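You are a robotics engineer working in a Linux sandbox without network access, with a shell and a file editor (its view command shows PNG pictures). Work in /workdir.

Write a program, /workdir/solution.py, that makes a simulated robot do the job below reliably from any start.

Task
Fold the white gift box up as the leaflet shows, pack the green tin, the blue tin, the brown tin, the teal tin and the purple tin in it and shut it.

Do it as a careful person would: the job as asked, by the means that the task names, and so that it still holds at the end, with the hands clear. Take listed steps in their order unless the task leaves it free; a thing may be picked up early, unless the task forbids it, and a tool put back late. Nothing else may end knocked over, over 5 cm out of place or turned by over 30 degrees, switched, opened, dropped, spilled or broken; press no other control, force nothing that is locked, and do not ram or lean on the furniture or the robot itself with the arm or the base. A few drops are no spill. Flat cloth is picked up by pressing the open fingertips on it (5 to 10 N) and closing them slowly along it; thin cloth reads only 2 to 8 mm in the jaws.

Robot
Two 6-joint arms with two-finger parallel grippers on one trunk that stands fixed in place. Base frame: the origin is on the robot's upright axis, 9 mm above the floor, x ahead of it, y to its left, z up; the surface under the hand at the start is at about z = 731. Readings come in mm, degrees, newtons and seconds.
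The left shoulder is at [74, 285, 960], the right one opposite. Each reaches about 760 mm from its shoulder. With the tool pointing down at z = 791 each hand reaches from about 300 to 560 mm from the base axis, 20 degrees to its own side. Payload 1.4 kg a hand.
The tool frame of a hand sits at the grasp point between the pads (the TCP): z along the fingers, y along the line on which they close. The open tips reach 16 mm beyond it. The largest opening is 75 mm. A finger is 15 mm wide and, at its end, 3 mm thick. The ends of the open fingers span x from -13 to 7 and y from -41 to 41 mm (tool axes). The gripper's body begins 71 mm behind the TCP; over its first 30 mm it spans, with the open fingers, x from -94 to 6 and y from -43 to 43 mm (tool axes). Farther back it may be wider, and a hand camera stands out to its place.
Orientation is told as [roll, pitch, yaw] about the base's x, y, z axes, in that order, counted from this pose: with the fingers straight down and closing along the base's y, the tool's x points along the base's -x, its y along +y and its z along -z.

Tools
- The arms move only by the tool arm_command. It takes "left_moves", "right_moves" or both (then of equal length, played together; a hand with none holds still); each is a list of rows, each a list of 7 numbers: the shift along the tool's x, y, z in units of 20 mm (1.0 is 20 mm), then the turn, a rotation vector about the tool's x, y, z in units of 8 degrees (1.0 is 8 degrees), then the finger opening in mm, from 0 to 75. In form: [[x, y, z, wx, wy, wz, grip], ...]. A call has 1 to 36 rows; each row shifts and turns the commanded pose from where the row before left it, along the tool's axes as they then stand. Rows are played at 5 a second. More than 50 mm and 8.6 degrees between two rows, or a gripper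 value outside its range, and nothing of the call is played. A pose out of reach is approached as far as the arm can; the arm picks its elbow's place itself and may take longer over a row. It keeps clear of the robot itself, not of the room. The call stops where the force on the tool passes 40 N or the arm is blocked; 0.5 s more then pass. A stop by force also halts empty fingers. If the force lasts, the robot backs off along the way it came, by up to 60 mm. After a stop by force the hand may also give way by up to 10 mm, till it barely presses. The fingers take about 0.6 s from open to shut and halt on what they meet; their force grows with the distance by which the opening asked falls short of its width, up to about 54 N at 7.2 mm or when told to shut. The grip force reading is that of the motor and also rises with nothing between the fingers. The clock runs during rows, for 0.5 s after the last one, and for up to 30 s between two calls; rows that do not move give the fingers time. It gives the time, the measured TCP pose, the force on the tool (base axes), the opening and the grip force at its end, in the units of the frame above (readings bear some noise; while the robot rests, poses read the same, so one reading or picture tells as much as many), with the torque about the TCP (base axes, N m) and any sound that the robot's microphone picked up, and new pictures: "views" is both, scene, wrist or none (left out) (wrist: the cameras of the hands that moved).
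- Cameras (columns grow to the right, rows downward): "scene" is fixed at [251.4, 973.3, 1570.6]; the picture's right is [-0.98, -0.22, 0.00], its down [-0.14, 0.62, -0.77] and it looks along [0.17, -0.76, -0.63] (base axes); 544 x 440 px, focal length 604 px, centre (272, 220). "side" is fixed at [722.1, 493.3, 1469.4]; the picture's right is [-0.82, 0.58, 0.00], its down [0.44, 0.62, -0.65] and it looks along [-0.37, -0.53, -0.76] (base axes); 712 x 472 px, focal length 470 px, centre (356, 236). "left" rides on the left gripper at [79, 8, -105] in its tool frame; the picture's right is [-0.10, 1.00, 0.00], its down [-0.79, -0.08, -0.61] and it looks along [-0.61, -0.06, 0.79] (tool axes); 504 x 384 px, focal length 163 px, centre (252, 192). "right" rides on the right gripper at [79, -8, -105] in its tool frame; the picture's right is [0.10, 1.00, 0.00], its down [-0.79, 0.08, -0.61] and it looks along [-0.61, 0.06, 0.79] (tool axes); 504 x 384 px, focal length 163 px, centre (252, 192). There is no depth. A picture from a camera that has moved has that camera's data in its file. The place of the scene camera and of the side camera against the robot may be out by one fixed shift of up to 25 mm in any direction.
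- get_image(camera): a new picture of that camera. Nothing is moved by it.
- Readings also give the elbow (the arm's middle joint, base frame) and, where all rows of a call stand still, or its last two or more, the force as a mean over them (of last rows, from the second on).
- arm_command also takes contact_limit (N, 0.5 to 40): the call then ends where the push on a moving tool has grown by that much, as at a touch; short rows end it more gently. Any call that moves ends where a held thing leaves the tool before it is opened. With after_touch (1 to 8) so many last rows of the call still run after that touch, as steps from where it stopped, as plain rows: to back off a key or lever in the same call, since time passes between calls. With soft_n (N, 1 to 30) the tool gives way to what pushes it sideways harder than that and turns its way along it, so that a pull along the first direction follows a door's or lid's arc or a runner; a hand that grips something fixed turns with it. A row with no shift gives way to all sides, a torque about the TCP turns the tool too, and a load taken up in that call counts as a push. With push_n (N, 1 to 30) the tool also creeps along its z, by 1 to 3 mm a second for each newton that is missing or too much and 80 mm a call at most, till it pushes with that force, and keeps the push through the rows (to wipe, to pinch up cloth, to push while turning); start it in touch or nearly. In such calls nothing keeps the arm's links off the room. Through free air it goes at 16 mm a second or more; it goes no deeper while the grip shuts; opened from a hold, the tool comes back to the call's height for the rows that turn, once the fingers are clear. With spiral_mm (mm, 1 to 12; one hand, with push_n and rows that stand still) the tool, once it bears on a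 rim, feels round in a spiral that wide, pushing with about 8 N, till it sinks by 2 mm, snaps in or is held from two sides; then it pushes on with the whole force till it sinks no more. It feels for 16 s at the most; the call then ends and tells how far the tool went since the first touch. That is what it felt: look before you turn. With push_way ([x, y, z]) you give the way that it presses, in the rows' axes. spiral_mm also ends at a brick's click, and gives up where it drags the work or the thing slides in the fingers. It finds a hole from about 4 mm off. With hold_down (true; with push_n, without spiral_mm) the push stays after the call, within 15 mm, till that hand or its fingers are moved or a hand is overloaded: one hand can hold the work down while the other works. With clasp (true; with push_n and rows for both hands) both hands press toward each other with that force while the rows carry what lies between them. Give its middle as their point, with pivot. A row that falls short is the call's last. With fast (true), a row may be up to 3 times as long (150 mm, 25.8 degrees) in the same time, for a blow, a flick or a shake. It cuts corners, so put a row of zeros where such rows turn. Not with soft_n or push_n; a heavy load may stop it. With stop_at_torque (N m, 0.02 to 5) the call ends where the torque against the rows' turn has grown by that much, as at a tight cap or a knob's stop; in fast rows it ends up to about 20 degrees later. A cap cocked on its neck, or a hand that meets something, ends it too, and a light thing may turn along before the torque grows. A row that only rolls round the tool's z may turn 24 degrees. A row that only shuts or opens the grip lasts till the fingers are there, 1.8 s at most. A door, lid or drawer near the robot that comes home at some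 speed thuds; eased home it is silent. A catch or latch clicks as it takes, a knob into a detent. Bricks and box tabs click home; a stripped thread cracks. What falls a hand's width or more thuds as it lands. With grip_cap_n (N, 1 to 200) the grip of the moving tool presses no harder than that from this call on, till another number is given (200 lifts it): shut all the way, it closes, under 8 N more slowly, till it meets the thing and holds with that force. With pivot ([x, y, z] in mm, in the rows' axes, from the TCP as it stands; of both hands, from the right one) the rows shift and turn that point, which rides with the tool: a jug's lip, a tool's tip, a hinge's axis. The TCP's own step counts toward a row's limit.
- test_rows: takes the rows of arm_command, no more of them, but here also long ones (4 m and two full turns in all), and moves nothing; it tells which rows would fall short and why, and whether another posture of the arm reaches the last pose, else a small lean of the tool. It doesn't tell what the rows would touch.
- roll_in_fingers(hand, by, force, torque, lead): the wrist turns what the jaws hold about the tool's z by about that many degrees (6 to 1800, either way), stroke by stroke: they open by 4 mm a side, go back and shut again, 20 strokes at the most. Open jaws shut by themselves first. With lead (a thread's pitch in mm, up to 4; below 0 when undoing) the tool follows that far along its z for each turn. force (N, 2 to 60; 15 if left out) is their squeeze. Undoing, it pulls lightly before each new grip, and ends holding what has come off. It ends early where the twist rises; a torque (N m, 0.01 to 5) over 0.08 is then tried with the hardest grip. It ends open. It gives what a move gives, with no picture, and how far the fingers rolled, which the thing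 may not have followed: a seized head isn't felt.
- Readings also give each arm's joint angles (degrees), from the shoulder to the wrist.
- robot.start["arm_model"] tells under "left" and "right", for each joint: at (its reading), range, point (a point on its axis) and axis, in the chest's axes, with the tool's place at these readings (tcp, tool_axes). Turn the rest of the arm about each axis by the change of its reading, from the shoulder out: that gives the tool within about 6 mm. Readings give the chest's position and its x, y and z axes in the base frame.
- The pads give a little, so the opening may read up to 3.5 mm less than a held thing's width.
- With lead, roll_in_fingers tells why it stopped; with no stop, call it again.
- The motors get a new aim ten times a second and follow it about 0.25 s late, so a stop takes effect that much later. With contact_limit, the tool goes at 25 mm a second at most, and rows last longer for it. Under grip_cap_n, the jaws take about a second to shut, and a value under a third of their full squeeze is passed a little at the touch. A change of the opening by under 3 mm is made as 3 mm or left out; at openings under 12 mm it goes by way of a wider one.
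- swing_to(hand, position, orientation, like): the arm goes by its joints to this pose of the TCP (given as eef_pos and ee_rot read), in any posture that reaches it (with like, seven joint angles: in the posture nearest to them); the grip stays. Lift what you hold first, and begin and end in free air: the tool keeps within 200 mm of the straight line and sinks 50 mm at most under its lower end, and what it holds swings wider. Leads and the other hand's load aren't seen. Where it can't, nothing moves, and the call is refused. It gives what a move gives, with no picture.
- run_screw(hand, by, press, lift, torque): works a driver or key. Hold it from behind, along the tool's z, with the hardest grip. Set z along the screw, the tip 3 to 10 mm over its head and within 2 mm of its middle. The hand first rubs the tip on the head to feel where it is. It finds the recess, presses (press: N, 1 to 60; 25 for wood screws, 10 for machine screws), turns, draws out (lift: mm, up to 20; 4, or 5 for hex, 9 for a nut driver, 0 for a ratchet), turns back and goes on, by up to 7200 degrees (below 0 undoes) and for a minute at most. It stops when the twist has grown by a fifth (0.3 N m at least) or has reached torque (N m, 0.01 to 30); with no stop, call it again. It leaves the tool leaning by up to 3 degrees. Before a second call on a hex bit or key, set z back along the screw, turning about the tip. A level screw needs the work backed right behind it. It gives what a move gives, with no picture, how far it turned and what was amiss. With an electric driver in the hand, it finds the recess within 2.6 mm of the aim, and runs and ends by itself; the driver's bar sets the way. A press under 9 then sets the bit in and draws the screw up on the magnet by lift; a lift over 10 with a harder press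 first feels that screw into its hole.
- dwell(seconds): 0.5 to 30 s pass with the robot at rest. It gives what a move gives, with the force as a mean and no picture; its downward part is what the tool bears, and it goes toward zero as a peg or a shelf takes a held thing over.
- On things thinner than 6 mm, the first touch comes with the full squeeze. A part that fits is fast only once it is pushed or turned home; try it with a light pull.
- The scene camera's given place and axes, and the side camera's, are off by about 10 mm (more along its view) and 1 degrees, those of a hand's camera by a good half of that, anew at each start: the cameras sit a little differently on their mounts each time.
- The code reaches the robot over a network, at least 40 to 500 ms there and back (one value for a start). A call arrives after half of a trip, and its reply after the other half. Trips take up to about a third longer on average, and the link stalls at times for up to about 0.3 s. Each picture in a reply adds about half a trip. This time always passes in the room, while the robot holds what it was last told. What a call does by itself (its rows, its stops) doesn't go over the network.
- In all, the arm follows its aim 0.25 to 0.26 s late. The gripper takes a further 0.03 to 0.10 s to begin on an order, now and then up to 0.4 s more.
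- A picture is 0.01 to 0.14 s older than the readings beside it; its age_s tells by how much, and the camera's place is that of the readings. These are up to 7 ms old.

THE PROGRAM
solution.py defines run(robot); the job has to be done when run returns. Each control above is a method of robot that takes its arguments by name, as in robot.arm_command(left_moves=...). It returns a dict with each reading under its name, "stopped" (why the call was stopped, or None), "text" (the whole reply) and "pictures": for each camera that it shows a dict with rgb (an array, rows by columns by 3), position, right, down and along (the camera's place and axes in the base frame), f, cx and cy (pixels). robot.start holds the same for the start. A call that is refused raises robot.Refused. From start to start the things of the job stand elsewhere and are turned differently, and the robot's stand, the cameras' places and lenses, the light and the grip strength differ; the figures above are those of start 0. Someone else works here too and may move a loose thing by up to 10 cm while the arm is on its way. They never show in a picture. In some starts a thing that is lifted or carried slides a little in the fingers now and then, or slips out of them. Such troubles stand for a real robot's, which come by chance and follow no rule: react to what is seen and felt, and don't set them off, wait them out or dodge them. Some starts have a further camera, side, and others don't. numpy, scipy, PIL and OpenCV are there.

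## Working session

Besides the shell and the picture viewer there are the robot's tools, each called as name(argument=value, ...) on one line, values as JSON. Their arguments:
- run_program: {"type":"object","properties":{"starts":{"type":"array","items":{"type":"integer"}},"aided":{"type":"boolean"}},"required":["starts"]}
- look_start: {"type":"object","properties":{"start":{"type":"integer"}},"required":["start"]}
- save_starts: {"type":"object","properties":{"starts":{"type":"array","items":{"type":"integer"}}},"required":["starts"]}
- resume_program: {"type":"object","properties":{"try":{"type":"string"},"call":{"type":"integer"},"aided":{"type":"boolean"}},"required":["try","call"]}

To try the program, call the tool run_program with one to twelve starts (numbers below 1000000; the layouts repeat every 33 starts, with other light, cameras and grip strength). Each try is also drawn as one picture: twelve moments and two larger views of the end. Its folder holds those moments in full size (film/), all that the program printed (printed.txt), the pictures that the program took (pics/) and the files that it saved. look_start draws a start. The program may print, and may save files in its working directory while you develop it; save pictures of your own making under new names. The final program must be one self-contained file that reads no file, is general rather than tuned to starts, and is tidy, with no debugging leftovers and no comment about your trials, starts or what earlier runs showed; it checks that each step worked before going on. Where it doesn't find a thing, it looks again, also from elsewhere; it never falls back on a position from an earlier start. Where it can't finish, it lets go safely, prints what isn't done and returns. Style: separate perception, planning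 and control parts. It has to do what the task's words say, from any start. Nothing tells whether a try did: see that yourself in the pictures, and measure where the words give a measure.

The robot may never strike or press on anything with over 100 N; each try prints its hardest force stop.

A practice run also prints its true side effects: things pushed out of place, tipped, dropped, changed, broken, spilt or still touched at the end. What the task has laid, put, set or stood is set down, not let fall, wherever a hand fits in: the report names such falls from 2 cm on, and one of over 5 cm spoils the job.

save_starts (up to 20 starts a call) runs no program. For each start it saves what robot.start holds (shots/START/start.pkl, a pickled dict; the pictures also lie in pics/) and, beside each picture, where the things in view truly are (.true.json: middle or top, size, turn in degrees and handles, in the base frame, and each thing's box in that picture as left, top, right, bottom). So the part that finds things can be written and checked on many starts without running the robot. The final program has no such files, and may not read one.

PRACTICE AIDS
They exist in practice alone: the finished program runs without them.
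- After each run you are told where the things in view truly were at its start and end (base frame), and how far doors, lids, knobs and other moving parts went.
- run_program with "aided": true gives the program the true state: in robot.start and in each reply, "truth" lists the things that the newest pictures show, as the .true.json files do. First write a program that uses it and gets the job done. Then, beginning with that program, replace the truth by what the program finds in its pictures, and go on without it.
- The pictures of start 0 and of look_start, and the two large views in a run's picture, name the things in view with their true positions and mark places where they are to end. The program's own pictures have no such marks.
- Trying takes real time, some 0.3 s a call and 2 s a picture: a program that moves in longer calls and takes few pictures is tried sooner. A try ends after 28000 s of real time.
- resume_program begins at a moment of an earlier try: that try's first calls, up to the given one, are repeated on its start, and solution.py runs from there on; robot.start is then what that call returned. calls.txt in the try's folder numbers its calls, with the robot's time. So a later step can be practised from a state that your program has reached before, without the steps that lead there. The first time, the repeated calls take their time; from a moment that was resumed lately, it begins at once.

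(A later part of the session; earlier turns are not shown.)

```bash
cd /workdir && ls -la . src && wc -l src/*.py && cat src/a_geom.py src/b_arm.py
```

```text
.:
total 192
drwxr-xr-x 10 agent agent  4096 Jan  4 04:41 .
drwxr-xr-x 22 root  root   4096 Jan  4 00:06 ..
-rw-r--r--  1 agent agent   506 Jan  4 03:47 crop.py
drwxr-xr-x  3 agent agent  4096 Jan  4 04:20 data
-rw-r--r--  1 agent agent  1283 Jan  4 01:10 dev.py
-rw-r--r--  1 agent agent  3040 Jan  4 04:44 dry.py
drwxr-xr-x  2 agent agent  4096 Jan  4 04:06 exp
-rwxr-xr-x  1 agent agent    45 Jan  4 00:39 last.sh
-rwxr-xr-x  1 agent agent    80 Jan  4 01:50 mk.sh
-rw-r--r--  1 agent agent   534 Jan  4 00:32 mont.py
-rw-r--r--  1 agent agent   719 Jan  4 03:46 ov.py
drwxr-xr-x  2 agent agent  4096 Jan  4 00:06 pics
drwxr-xr-x 84 agent agent  4096 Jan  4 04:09 runs
drwxr-xr-x 34 agent agent  4096 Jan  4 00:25 shots
-rwxr-xr-x  1 agent agent   186 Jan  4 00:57 show.sh
-rw-r--r--  1 agent agent 88464 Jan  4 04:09 solution.py
drwxr-xr-x  2 agent agent  4096 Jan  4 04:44 src
drwxr-xr-x  3 agent agent  4096 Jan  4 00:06 start0
-rw-r--r--  1 agent agent  1187 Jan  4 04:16 t_col.py
-rw-r--r--  1 agent agent  1883 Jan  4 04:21 t_feas.py
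-rw-r--r--  1 agent agent  1160 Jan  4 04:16 t_find.py
-rw-r--r--  1 agent agent   501 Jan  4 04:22 t_map.py
-rw-r--r--  1 agent agent  1488 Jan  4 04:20 t_tin.py
-rw-r--r--  1 agent agent   845 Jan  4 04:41 t_tinr.py
-rw-r--r--  1 agent agent  1361 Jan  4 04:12 top.py
-rw-r--r--  1 agent agent   289 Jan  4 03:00 tr.py
drwxr-xr-x  2 agent agent  4096 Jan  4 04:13 v

src:
total 132
drwxr-xr-x  2 agent agent  4096 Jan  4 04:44 .
drwxr-xr-x 10 agent agent  4096 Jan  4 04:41 ..
-rw-r--r--  1 agent agent  3196 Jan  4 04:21 a_geom.py
-rw-r--r--  1 agent agent  8277 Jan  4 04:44 b_arm.py
-rw-r--r--  1 agent agent  3068 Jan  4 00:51 c_box.py
-rw-r--r--  1 agent agent 24563 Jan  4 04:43 d_see.py
-rw-r--r--  1 agent agent  5793 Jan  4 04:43 d_seeb.py
-rw-r--r--  1 agent agent  3287 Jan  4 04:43 d_seec.py
-rw-r--r--  1 agent agent 15427 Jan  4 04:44 e_plan.py
-rw-r--r--  1 agent agent 20121 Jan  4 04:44 e_strokes.py
-rw-r--r--  1 agent agent 10808 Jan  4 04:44 e_tsteps.py
-rw-r--r--  1 agent agent  6470 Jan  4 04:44 f_ctl.py
-rw-r--r--  1 agent agent 11018 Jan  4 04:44 g_job.py
   111 src/a_geom.py
   158 src/b_arm.py
    65 src/c_box.py
   435 src/d_see.py
   104 src/d_seeb.py
    63 src/d_seec.py
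   268 src/e_plan.py
   346 src/e_strokes.py
   193 src/e_tsteps.py
   118 src/f_ctl.py
   253 src/g_job.py
  2114 total
import re
from functools import partial
from itertools import product
from types import SimpleNamespace

import cv2
import numpy as np
from scipy import ndimage
from scipy.spatial.transform import Rotation

HANDS = ("left", "right")
EX, EY, EZ = np.eye(3)


# ---------------------------------------------------------------------------
# Geometry
# ---------------------------------------------------------------------------

def vec(*values):
    return np.array(values, float)


def unit(v):
    v = np.asarray(v, float)
    return v / np.maximum(np.linalg.norm(v, axis=-1, keepdims=True), 1e-12)


def turn(axis, degrees):
    """Rotation matrix about an axis."""
    return Rotation.from_rotvec(unit(axis) * np.radians(degrees)).as_matrix()


def pose(rotation=None, position=(0, 0, 0)):
    result = np.eye(4)
    if rotation is not None:
        result[:3, :3] = rotation
    result[:3, 3] = position
    return result


def twist(values):
    """Pose from a shift (mm) and a rotation vector (degrees)."""
    return pose(Rotation.from_rotvec(np.radians(values[3:])).as_matrix(), values[:3])


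def inverse(frame):
    return pose(frame[:3, :3].T, -frame[:3, :3].T @ frame[:3, 3])


def apply(frame, points):
    return np.asarray(points, float) @ frame[:3, :3].T + frame[:3, 3]


def about(point, axis, degrees):
    """Rigid motion that turns about an axis through a point."""
    rotation = turn(axis, degrees)
    return pose(rotation, np.asarray(point, float) - rotation @ point)


def rotation_between(a, b):
    """Rotation vector (degrees, in a's axes) from pose a to pose b."""
    return np.degrees(Rotation.from_matrix(a[:3, :3].T @ b[:3, :3]).as_rotvec())


def blend(a, b, share):
    rotation = a[:3, :3] @ Rotation.from_rotvec(np.radians(rotation_between(a, b)) * share).as_matrix()
    return pose(rotation, a[:3, 3] + share * (b[:3, 3] - a[:3, 3]))


def heading(degrees):
    angle = np.radians(degrees)
    return np.stack([np.cos(angle), np.sin(angle), 0 * angle], -1)


def square_grid(step, reach):
    span = step * np.arange(-(reach // step), reach // step + 1.0)
    return np.stack(np.meshgrid(span, span, 0.0), -1).reshape(-1, 3)


def sin(degrees):
    return np.sin(np.radians(degrees))


def cos(degrees):
    return np.cos(np.radians(degrees))


def azimuth(v):
    return float(np.degrees(np.arctan2(v[1], v[0])))


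def wrap(degrees):
    return (degrees + 180) % 360 - 180


def attitude(facing, pitch=0.0, roll=0.0):
    """Tool axes: fingers down and camera looking toward `facing`, then the
    fingers swung forward by `pitch` and to the hand's left by `roll`."""
    return turn(EZ, facing) @ turn(EX, roll) @ turn(EY, -pitch) @ np.diag([-1.0, 1, -1])


def tool_at(point, rotation, spot=(0, 0, 16)):
    """Tool pose that puts a spot of the hand (tool axes) on a point."""
    return pose(rotation, np.asarray(point, float) - rotation @ np.asarray(spot, float))


def steps_between(a, b, millimetres, degrees):
    """How many steps of at most that size lead from one pose to the other."""
    return int(max(1, np.ceil(np.linalg.norm(b[:3, 3] - a[:3, 3]) / millimetres),
                   np.ceil(np.linalg.norm(rotation_between(a, b)) / degrees)))


# ---------------------------------------------------------------------------
# Robot model
# ---------------------------------------------------------------------------

FINGER_END = 17.7
TIPS = (-1, 0, FINGER_END)
OPEN = 75.0


def other_hand(hand):
    return HANDS[hand == "left"]


def finger_spot(side, gap, x=0.0, z=FINGER_END):
    """A point on the pad of the finger on the tool's +y (1) or -y (-1) side."""
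    return vec(x, side * gap / 2, z)


class ArmModel:
    """Closed-form kinematics and a hull of spheres for one arm."""

    JOINTS = [0, 1, 3, 4, 5, 6]
    STIFFNESS = np.radians([80, 80, 80, 10, 10, 10])
    FLEX = vec(0.18, 0.035, 0.06, 0.35, 0.45, 0.4)
    FRICTION = vec(0.15, 0.36, 0.24, 0.22, 0.2, 0.16)
    FINGER_HULL = np.array([
        (1, 1, 10, 5), (0, 2, 1, 7), (-1, 3, -12, 8), (-15, 3, -12, 7), (-1, 6, -27, 9),
        (-16, 6, -27, 9), (-30, 5, -27, 8), (-3, 9, -44, 12), (-24, 9, -44, 12), (-46, 8, -44, 11),
        (-4, 11, -60, 14), (-30, 11, -60, 14), (-55, 11, -58, 13), (-76, 10, -58, 18)], float)
    BODY_HULL = np.array(
        [(x, y, -76, 19) for x in (-12, -45, -78) for y in (-30, 0, 30)]
        + [(-44, 0, z, 32) for z in (-100, -125, -150, -175)] + [(-82, 0, -98, 18)], float)

    def __init__(self, name, start):
        model = start["arm_model"][name]
        at = np.array(model["at"])[self.JOINTS]
        points = np.array(model["point"])[self.JOINTS] + start["chest position"]
        axes = np.array(model["axis"])[self.JOINTS]
        tool = pose(Rotation.from_matrix(np.array(model["tool_axes"]).T).as_matrix(),
                    np.add(model["tcp"], start["chest position"]))
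        self.limits = np.array(model["range"])[self.JOINTS]
        self.mirror = np.sign(axes[0, 2])
        self.base = vec(*points[0, :2], points[1, 2])
        out = heading(self.mirror * at[0])
        forearm = points[3] - points[2]
        wrist = points[5] + axes[5] * ((points[4] - points[5]) @ axes[5])
        self.shoulder = (points[1] - self.base) @ out
        self.upper = np.linalg.norm(points[2] - points[1])
        self.fore = np.linalg.norm(forearm)
        self.crank = at[1] + at[2] - np.degrees(np.arctan2(forearm @ out, forearm[2]))
        self.link = np.linalg.norm(wrist - points[3])
        self.wrist = apply(inverse(tool), wrist)
        self.camera = inverse(tool_reading(start, name)) @ camera_pose(start["pictures"][name])

    @staticmethod
    def _pitched(out, degrees):
        a = np.radians(degrees)[..., None]
        return np.sin(a) * out + np.cos(a) * EZ

    def _plane(self, q1):
        a = np.radians(self.mirror * q1)
        return (np.stack([np.cos(a), np.sin(a), 0 * a], -1), np.stack([-np.sin(a), np.cos(a), 0 * a], -1))

    def chain(self, q):
        """Tool pose, and a point on and the direction of each joint's axis."""
        q = np.asarray(q, float)
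        out, across = self._plane(q[..., 0])
        pitch = q[..., 1:4].sum(-1)
        shoulder = self.base + self.shoulder * out
        elbow = shoulder + self.upper * self._pitched(out, q[..., 1])
        knuckle = elbow + self.fore * self._pitched(out, q[..., 1] + q[..., 2] - self.crank)
        along, back = self._pitched(out, pitch), self._pitched(out, pitch + 90)
        wrist = knuckle + self.link * along
        swing = np.radians(self.mirror * (q[..., 4] - 90))[..., None]
        spin = np.radians(self.mirror * q[..., 5])[..., None]
        z = np.cos(swing) * along - np.sin(swing) * across
        x = np.cos(spin) * back + np.sin(spin) * np.cross(z, back)
        tool = np.zeros(q.shape[:-1] + (4, 4))
        tool[..., :3, :3] = np.stack([x, np.cross(z, x), z], -1)
        tool[..., :3, 3] = wrist - tool[..., :3, :3] @ self.wrist
        tool[..., 3, 3] = 1
        points = np.stack([self.base + 0 * out, shoulder, elbow, knuckle, wrist, wrist], -2)
        axes = np.stack([self.mirror * EZ + 0 * out, across, across, across, self.mirror * back, self.mirror * z], -2)
        return tool, points, axes

    def solve(self, tool):
        """Joint angles for tool poses, and how far (mm or degrees) they stay within reach."""
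        wrist = tool[..., :3, 3] + tool[..., :3, :3] @ self.wrist - self.base
        q1 = self.mirror * np.degrees(np.arctan2(wrist[..., 1], wrist[..., 0]))
        out, across = self._plane(q1)
        x, z = tool[..., :3, 0], tool[..., :3, 2]
        q5 = 90 - self.mirror * np.degrees(np.arcsin(np.clip((z * across).sum(-1), -1, 1)))
        pitch = np.degrees(np.arctan2((z * out).sum(-1), z[..., 2])) % 360
        back = self._pitched(out, pitch + 90)
        q6 = self.mirror * np.degrees(np.arctan2((x * np.cross(z, back)).sum(-1), (x * back).sum(-1)))
        knuckle = wrist - self.link * self._pitched(out, pitch) - self.shoulder * out
        span = np.linalg.norm(knuckle, axis=-1)
        bend = np.arccos(np.clip((span ** 2 - self.upper ** 2 - self.fore ** 2) / (2 * self.upper * self.fore), -1, 1))
        q2 = np.degrees(np.arctan2((knuckle * out).sum(-1), knuckle[..., 2])
                        - np.arctan2(self.fore * np.sin(bend), self.upper + self.fore * np.cos(bend)))
        q3 = np.degrees(bend) + self.crank
        q = np.stack([q1, q2, q3, pitch - q2 - q3, q5, q6], -1)
        margin = np.minimum(q - self.limits[:, 0], self.limits[:, 1] - q).min(-1)
        return q, np.minimum(margin, self.upper + self.fore - span)

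    def levers(self, q):
        """Joint torques (N m) for each newton and each N m that the fingertips exert."""
        tool, points, axes = self.chain(q)
        tips = tool[..., None, :3, 3] + FINGER_END * tool[..., None, :3, 2]
        return np.cross(axes, tips - points) / 1000, axes

    def give(self, q, force, torque):
        """How far (degrees) the joints give way when the fingertips exert a force and a torque."""
        per_force, per_torque = self.levers(q)
        return (per_force @ force + per_torque @ torque) * (1 / self.STIFFNESS + self.FLEX)

    def weight_torques(self, q):
        tool, points, axes = self.chain(q)
        _, shoulder, elbow, knuckle, wrist, _ = np.moveaxis(points, -2, 0)
        masses = [(2, 1.4, (shoulder + elbow) / 2), (3, 1.0, (elbow + knuckle) / 2),
                  (4, 0.5, wrist - 45 * axes[..., 4, :]), (5, 1.0, tool[..., :3, :] @ (-42, 0, -115, 1))]
        return sum(np.cross(centre[..., None, :] - points, axes)[..., 2] * mass * 0.00981 * (np.arange(6) < joints)
                   for joints, mass, centre in masses)

    def hand_hull(self, gap):
        """Spheres (x, y, z, radius) in tool axes: fingers, body and camera."""
        finger = self.FINGER_HULL + (0, gap / 2, 0, 0)
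        lens = self.camera[:3, 3] - 12 * self.camera[:3, 2]
        rod = [(x, lens[1] / 2, lens[2], 9) for x in np.arange(-5, lens[0] - 15, 17)]
        return np.vstack([finger, finger * (1, -1, 1, 1), self.BODY_HULL, rod, [(*lens, 19)]])

    def hull(self, tool, gap):
        """Centres and radii of spheres around the hand (first) and the arm."""
        hand = self.hand_hull(gap)
        _, points, axes = self.chain(self.solve(tool)[0])
        shoulder, elbow, knuckle, wrist = (points[..., i, :] for i in (1, 2, 3, 4))
        ahead = unit(knuckle - elbow)
        lift = np.cross(ahead, axes[..., 1, :])
        motor = -self.mirror * axes[..., 4, :]
        arm = [(wrist + 66 * motor, 41), ((wrist + knuckle) / 2 + 25 * motor, 38),
               (knuckle, 54), (elbow, 55), (elbow + 40 * lift + 31 * ahead, 82)]
        arm += [(knuckle + t * (elbow + 58 * lift - knuckle), max(34, 19 + 45 * t)) for t in np.arange(1, 6) / 6]
        arm += [(shoulder + t * (elbow - shoulder), 44) for t in (0.2, 0.4, 0.6, 0.8)]
        centres = np.einsum("...ij,kj->...ki", tool[..., :3, :3], hand[:, :3]) + tool[..., None, :3, 3]
        return (np.concatenate([centres, np.stack([c for c, _ in arm], -2)], -2),
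                np.r_[hand[:, 3], [r for _, r in arm]])


def tool_reading(reply, name):
    rotation = Rotation.from_euler("xyz", reply[name + "_ee_rot"], degrees=True).as_matrix()
    return pose(rotation @ np.diag([-1.0, 1, -1]), reply[name + "_eef_pos"])


def camera_pose(picture):
    axes = np.column_stack([picture["right"], picture["down"], picture["along"]])
    return pose(Rotation.from_matrix(axes).as_matrix(), picture["position"])
```

```bash
cd /workdir && cat src/c_box.py src/e_plan.py
```

```text
# ---------------------------------------------------------------------------
# Box model.  Box axes: origin on the bench under the middle of the floor,
# y from the front wall toward the lid, z up.
# ---------------------------------------------------------------------------

CARD = 3.0
HALF_WIDTH, HALF_DEPTH, WALL = 91.5, 96.5, 43.0
EAR_HINGE, LID_HINGE, FLAP_HINGE, WING_HINGE = 93.3, 139.5, 322.7, 87.7


class Panel:
    """A stiff piece of the blank. Its outline runs anticlockwise as it lies flat;
    the last edge (last corner to first) is the crease that joins it to its parent."""

    def __init__(self, parent, outline, free_edges):
        self.parent = parent
        self.outline = np.array([(x, y, CARD / 2) for x, y in outline])
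        self.free_edges = free_edges
        self.hinge = (self.outline[0] + self.outline[-1]) / 2
        self.axis = unit(self.outline[0] - self.outline[-1])

    def mirrored(self, parent):
        last = len(self.outline) - 2
        return Panel(parent, [(-x, y) for x, y, _ in self.outline[::-1]], [last - i for i in self.free_edges])


def both_halves(half):
    return half + [(-x, y) for x, y in half[::-1]]


def cut_blank():
    side = Panel("floor", [(91.5, -93.3), (135, -93.3), (135, 93.3), (91.5, 93.3)], [1])
    front_ear = Panel("side+", [(95.2, -93.3), (95.2, -149.3), (123, -149.3), (133.4, -129.5), (133.4, -93.3)], [0, 1, 2, 3])
    back_ear = Panel("side+", [(133.4, 93.3), (133.4, 124), (123.3, 144), (95.2, 144), (95.2, 93.3)], [0, 1, 2, 3])
    wing = Panel("lid", [(87.7, 145), (102, 152.5), (113, 165), (123.3, 184), (123.3, 304), (87.7, 319)], [0, 1, 2, 3, 4])
    return {
        "floor": Panel(None, both_halves([(91.5, -96.5), (91.5, 96.5)]), []),
        "side+": side, "side-": side.mirrored("floor"),
        "front ear+": front_ear, "front ear-": front_ear.mirrored("side-"),
        "back ear+": back_ear, "back ear-": back_ear.mirrored("side-"),
        "front": Panel("floor", both_halves([(-93.3, -96.5), (-93.3, -139.5)]), [0, 2]),
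        "rim": Panel("front", both_halves([(-89.5, -139.5), (-89.5, -146.3)]), [0, 2]),
        "inner": Panel("rim", both_halves([(-89.5, -146.3), (-87.3, -187), (-68, -187), (-66, -190.3), (-35, -190.3),
                                           (-33, -187)]), [0, 1, 3, 5, 7, 9, 10]),
        "back": Panel("floor", both_halves([(91.5, 96.5), (91.5, 139.5)]), [0, 2]),
        "lid": Panel("back", both_halves([(87.7, 139.5), (87.7, 322.7)]), []),
        "wing+": wing, "wing-": wing.mirrored("lid"),
        "flap": Panel("lid", both_halves([(83, 322.7), (71, 358)]), [0, 1, 2]),
    }


PANELS = cut_blank()
CREASES = [name for name in PANELS if name != "floor"]
SLOTS = [(-69, -32, -92.2, -87.8), (32, 69, -92.2, -87.8)]


def panel_frames(angles):
    """Where each panel of the flat blank has gone, given the crease angles."""
    frames = {"floor": np.eye(4)}
    for name in CREASES:
        panel = PANELS[name]
        frames[name] = frames[panel.parent] @ about(panel.hinge, panel.axis, angles.get(name, 0.0))
    return frames



# ---------------------------------------------------------------------------
# Planning
# ---------------------------------------------------------------------------

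class Trouble(Exception):
    """A step can't be carried out."""


class OutOfReach(Trouble):
    """There is no room or reach for a step as things stand."""


class Aim:
    """Where a tool truly is to be, its opening, and the force (N) and torque (N m) that its fingertips exert."""

    def __init__(self, tool, gap, force=(0, 0, 0), torque=(0, 0, 0), shut=False, stride=30):
        self.tool, self.gap, self.force, self.torque = tool, gap, vec(*force), vec(*torque)
        self.shut, self.stride = shut, stride

    def opening(self):
        return 0.0 if self.shut else np.clip(self.gap, 0, OPEN)

    def toward(self, other, share):
        return Aim(blend(self.tool, other.tool, share), self.gap + share * (other.gap - self.gap),
                   self.force + share * (other.force - self.force), self.torque + share * (other.torque - self.torque),
                   other.shut, other.stride)

    def placed(self, frame):
        return Aim(frame @ self.tool, self.gap, frame[:3, :3] @ self.force, frame[:3, :3] @ self.torque,
                   self.shut, self.stride)


class Mark:
    """One moment of a stroke, in box axes: a spot of the hand lies on a point, the hand is swung
    from the attitude that the planner picks for the stroke, and some creases have new angles.
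    `carry` is how far the box has been moved by then, `stride` the longest step on the way there,
    and `then` what follows: so many seconds of rest, "settle" or "gripped"."""

    SHUT_TIPS = np.array([(x, side * y, z) for side in (1, -1)
                          for x, y, z in ((5.7, 2, FINGER_END), (-8, 2, FINGER_END), (6.5, 4.5, 0), (-20, 4.5, 0))])

    def __init__(self, point, spot, gap, force=(0, 0, 0), **more):
        self.point, self.spot, self.gap, self.force = vec(*point), vec(*spot), gap, vec(*force)
        self.swing, self.carry, self.torque, self.angles = np.eye(3), np.eye(4), np.zeros(3), {}
        self.shut, self.against, self.stride, self.then, self.support = False, None, 30, None, True
        vars(self).update(more)

    def but(self, **changes):
        return Mark(**{**vars(self), **changes})

    def tools(self, attitudes):
        tools = np.zeros(attitudes.shape[:-2] + (4, 4))
        tools[..., :3, :3] = self.swing @ attitudes
        tools[..., :3, 3] = self.point - tools[..., :3, :3] @ self.spot
        tools[..., 3, 3] = 1
        if self.against is not None:
            bulge = (self.against @ tools[..., :3, :3] @ (self.SHUT_TIPS - self.spot).T).max(-1)
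            tools[..., :3, 3] -= bulge[..., None] * self.against
        return self.carry @ tools

    def aim(self, attitude):
        return Aim(self.tools(attitude), self.gap, self.force, self.torque, self.shut, self.stride)


def ending(marks, then):
    return marks[:-1] + [marks[-1].but(then=then)]


class Option:
    """One way to make a stroke: its marks, the attitudes to choose from (with what each costs),
    and the panels that the fingers may come close to. It begins at least at the height `hover`,
    and its key marks are the ones checked for room."""

    def __init__(self, marks, attitudes, touching=tuple(PANELS), cost=0.0, hover=75, **details):
        self.hover = marks[0].but(point=np.maximum(marks[0].point, (-1e4, -1e4, hover)), stride=30, then=None)
        self.marks, self.touching, self.details = marks, touching, {"away": None, **details}
        self.attitudes, self.costs = attitudes[0], attitudes[1] + cost
        marks = [self.hover] + marks
        traits = np.array([np.r_[apply(mark.carry, mark.point) - mark.spot, 4 * mark.force, mark.gap / 2,
                                 130 * (mark.carry[:3, :3] @ mark.swing).ravel()] for mark in marks])
        self.keys = [marks[index] for index in corners_of(traits, 14)]


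def corners_of(line, tolerance):
    """Indices of the points that a polyline needs to keep its shape."""
    if len(line) < 3:
        return list(range(len(line)))
    chord, offsets = line[-1] - line[0], line - line[0]
    strays = np.linalg.norm(offsets - np.clip(offsets @ chord / (chord @ chord + 1e-9), 0, 1)[:, None] * chord, axis=1)
    split = strays.argmax() if strays.max() > tolerance else len(line) // 2
    if strays.max() <= tolerance and np.linalg.norm(chord[:3]) < 80:
        return [0, len(line) - 1]
    return corners_of(line[:split + 1], tolerance)[:-1] + [split + k for k in corners_of(line[split:], tolerance)]


def attitudes(facings, pitches, rolls=(0,), cost=lambda facing, pitch, roll: (pitch / 80) ** 2 + (roll / 60) ** 2):
    grid = [(facing, pitch, roll) for facing in facings for pitch in pitches for roll in rolls]
    turns = Rotation.from_euler("ZXY", [(facing, roll, -pitch) for facing, pitch, roll in grid], degrees=True)
    return turns.as_matrix() @ np.diag([-1.0, 1, -1]), np.array([cost(*angles) for angles in grid])


def block_distance(points, low, high):
    return np.linalg.norm(np.maximum(0, np.maximum(low - points, points - high)), axis=-1)


def sphere_gaps(centres, radii, others):
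    """Least gap between each set of spheres and the other spheres (x, y, z, radius)."""
    if not len(others):
        return np.full(centres.shape[:-2], 1e3)
    squares = (centres ** 2).sum(-1)[..., None] - 2 * centres @ others[:, :3].T + (others[:, :3] ** 2).sum(1)
    return (np.sqrt(np.maximum(squares, 0)) - radii[:, None] - others[:, 3]).min((-1, -2))


class Planner:
    """Picks hand attitudes and ways that stay in reach and clear of the robot, the room and the box."""

    TRUNK = [(vec(-160, -450, 800), vec(160, 450, 850)), (vec(-80, -25, 0), vec(-15, 25, 1500)),
             (vec(0, 245, 850), vec(120, 355, 1005)), (vec(0, -355, 850), vec(120, -245, 1005))]
    ARMS_APART = 12
    TRAVEL_ROOM = {"reach": 0, "box": 26, "bench": 26, "trunk": 6, "tins": 22, "things": 16, "other arm": 10}

    def __init__(self, estimator, bench, tins, box=None, angles=None):
        self.estimator, self.arms, self.bench = estimator, estimator.arms, bench
        self.tins = tin_spheres(tins)
        self.box = estimator.box() if box is None else box
        self.angles = estimator.angles() if angles is None else angles

    def commands(self, hand, tools, mark=None):
        """The poses that have to be commanded, which are what the robot checks against itself."""
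        arm, joints = self.arms[hand], self.estimator.readings_for(hand, tools)
        if mark:
            joints = joints + arm.give(joints, self.box[:3, :3] @ mark.force, self.box[:3, :3] @ mark.torque)
        return arm.chain(joints)[0]

    def spheres(self, hand, commands, tools):
        """The room that an arm takes up, where it is commanded to be and where it is."""
        (commanded, actual), radii = self.arms[hand].hull(np.array([commands, tools]), OPEN)
        centres = np.concatenate([commanded, actual], -2)
        return np.concatenate([centres, np.r_[radii, radii - 8][:, None] + 0 * centres[..., :1]], -1)

    def clearances(self, hand, tools, gap, mark=None, touching=(), others=()):
        """How far (mm) tool poses stay from each kind of hindrance."""
        arm, commands = self.arms[hand], self.commands(hand, tools, mark)
        centres, radii = arm.hull(tools, gap)
        depth = arm.hand_hull(gap)[:, 2]
        count, bulky = len(depth), depth < (-35 if touching else 50)
        frames, to_box = panel_frames({**self.angles, **(mark.angles if mark else {})}), np.full(len(tools), 1e3)
        for name, panel in PANELS.items():
            local = apply(inverse(self.box @ (mark.carry if mark else np.eye(4)) @ frames[name]), centres)
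            gaps = block_distance(local, panel.outline.min(0), panel.outline.max(0)) - np.minimum(radii, 42) - CARD / 2
            if name in touching:
                gaps[:, np.flatnonzero(~bulky)] = 1e3
            to_box = np.minimum(to_box, gaps.min(1))
        checked = arm.hull(commands, OPEN)[0]
        own = np.linalg.norm(checked[:, :count, None] - checked[:, None, -4:], axis=-1) - radii[:count, None] - radii[-4:]
        trunk = [(block_distance(checked, *block) - radii)[:, :count + 3].min(1) for block in self.TRUNK]
        pressing = mark is not None and mark.force[2] < 0 and mark.point[2] < 10
        return {"edge": self.bench.inset(tools[:, :3] @ (*TIPS, 1)) - 8 + 1e3 * (not pressing),
                "reach": arm.solve(np.array([tools, commands]))[1].min(0) - 2, "box": to_box,
                "bench": (centres[..., 2] - radii)[:, np.flatnonzero(bulky)].min(1) - self.box[2, 3] - 2,
                "trunk": np.min(trunk + [own.min((1, 2))], 0) - 12,
                "tins": sphere_gaps(centres[:, :count], radii[:count], self.tins) - 2,
                "things": (self.bench.room(centres) - np.minimum(radii, 42)).min(1) - 2,
                "other arm": sphere_gaps(checked, radii, others) - self.ARMS_APART}

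    @staticmethod
    def strain(clearances):
        """A cost that grows as clearances shrink, and steeply where they are used up."""
        scales = {"edge": 5, "reach": 6, "box": 4, "bench": 4, "trunk": 10, "tins": 6, "things": 8, "other arm": 14}
        return sum(np.exp(-np.maximum(gap, 0) / scales[kind]) + np.maximum(-gap, 0) for kind, gap in clearances.items())

    def rank(self, options, hands=HANDS, others=None, keep=40):
        """The best choices of option, hand and attitude, cheapest first."""
        choices = []
        for option, hand in product(options, hands):
            tools = np.array([self.box @ mark.tools(option.attitudes) for mark in option.keys])
            alive, least = np.flatnonzero(self.arms[hand].solve(tools)[1].min(0) > 2), {}
            for mark, at_mark in zip(option.keys, tools):
                if len(alive):
                    here = self.clearances(hand, at_mark[alive], mark.gap, mark, option.touching,
                                           (others or {}).get(hand, ()))
                    fair = np.min(list(here.values()), 0) > -6
                    least = {kind: np.minimum(gap, least.get(kind, gap))[fair] for kind, gap in here.items()}
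                    alive = alive[fair]
            if len(alive):
                total = option.costs[alive] + self.strain(least)
                choices += [SimpleNamespace(hand=hand, attitude=option.attitudes[alive[k]], cost=total[k],
                                            hover=option.hover, marks=option.marks, keys=option.keys,
                                            tools=tools[:, alive[k]],
                                            least={kind: gap[k] for kind, gap in least.items()},  # DEV
                                            **option.details) for k in np.argsort(total)[:keep]]
        return sorted(choices, key=lambda choice: choice.cost)

    def best(self, options, hands=HANDS, others=None):
        choices = self.rank(options, hands, others, keep=1)
        if not choices:
            raise OutOfReach("no hand can get there")
        return choices[0]

    def best_pair(self, options, helpers, mismatch=lambda choice, helper: 0.0):
        """The cheapest pair of a stroke and a helping pose of the other hand that keep clear of each other;
        gives the two and their cost."""
        choices, helping, best = self.rank(options, keep=6), self.rank(helpers), (None, None, 14)
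        for hand, other in (HANDS, HANDS[::-1]):
            mates = [helper for helper in helping if helper.hand == other][:400]
            if not mates:
                continue
            tools = np.array([mate.tools[-1] for mate in mates])
            hulls = self.spheres(other, self.commands(other, tools, mates[0].marks[-1]), tools)
            for choice in [choice for choice in choices if choice.hand == hand][:40]:
                total = choice.cost + np.array([mate.cost + mismatch(choice, mate) for mate in mates])
                alive, gaps = np.arange(len(mates)), np.full(len(mates), 1e3)
                for tool, mark in zip(choice.tools[::-1], choice.keys[::-1]):
                    alive = alive[(total + self.strain({"other arm": gaps}))[alive] < best[2] - 0.03]
                    if len(alive):
                        spheres = np.column_stack(self.arms[hand].hull(self.commands(hand, tool, mark), OPEN))
                        gaps[alive] = np.minimum(gaps[alive], sphere_gaps(hulls[alive, :, :3], hulls[0, :, 3], spheres)
                                                 - self.ARMS_APART)
                total += self.strain({"other arm": gaps})
                if len(alive) and total[alive].min() < best[2]:
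                    index = alive[total[alive].argmin()]
                    choice.least["other arm"] = gaps[index]  # DEV
                    best = (choice, mates[index], total[index])
        if best[0] is None:
            raise OutOfReach("the two hands can't get there together")
        return best

    def way(self, hand, start, goal, gap, others):
        """Tool poses along a clear way between two poses, straight in joint space between a few corners."""
        arm, random = self.arms[hand], np.random.default_rng(0)
        first, last = arm.solve(start)[0], arm.solve(goal)[0]

        def rate(corners):
            corners = [first, *corners, last]
            joints = np.vstack([np.linspace(a, b, int(np.abs((b - a) * (1, 1, 1, 0.6, 0.5, 0.3)).max() / 1.5) + 2)[1:]
                                for a, b in zip(corners, corners[1:])])
            tools = arm.chain(joints)[0]
            gone = np.cumsum(np.linalg.norm(np.diff(np.vstack([first, joints]), axis=0), axis=1))
            share = np.minimum(1, np.minimum(gone, gone[-1] - gone) / 14)
            gaps = self.clearances(hand, tools, gap, others=others)
            nearer_end = (gone > gone[-1] / 2).astype(int)
            short = sum(np.maximum(0, room - (1 - share) * np.maximum(0, room + 2 - ends[kind][nearer_end]) - gaps[kind])
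                        for kind, room in self.TRAVEL_ROOM.items())
            return short.max() + 0.1 * short.mean() + gone[-1] / 60, short.max(), corners[1:-1], tools

        def raised(tool, height):
            return np.clip(arm.solve(pose(None, (0, 0, height)) @ tool)[0], *inside)

        ends = self.clearances(hand, np.array([start, goal]), gap, others=others)
        if min(gaps[1] for gaps in ends.values()) < -12:
            raise Trouble(f"the {hand} hand has no room")
        inside = arm.limits[:, 0] + 6, arm.limits[:, 1] - 6
        best = rate([])
        if best[1] > 1:
            top = max(start[2, 3], goal[2, 3])
            best = min([best] + [rate([raised(start, level - start[2, 3]), raised(goal, level - goal[2, 3])])
                                 for level in top + vec(0, 30, 70, 130)], key=lambda rated: rated[0])
        for attempt in range(400):
            if best[1] < 2 + attempt / 50:
                return best[3]
            corners = best[2] or [first + (last - first) * share for share in (0.3, 0.7)]
            size = random.choice([3, 8, 20]) * vec(1, 1, 1, 1.3, 1.3, 2)
            shared = random.normal(size=6) * size
            best = min(best, rate([np.clip(corner + shared * random.integers(2) + 0.5 * random.normal(size=6) * size,
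                                           *inside) for corner in corners]), key=lambda rated: rated[0])
        raise Trouble(f"the {hand} hand has no clear way")
```

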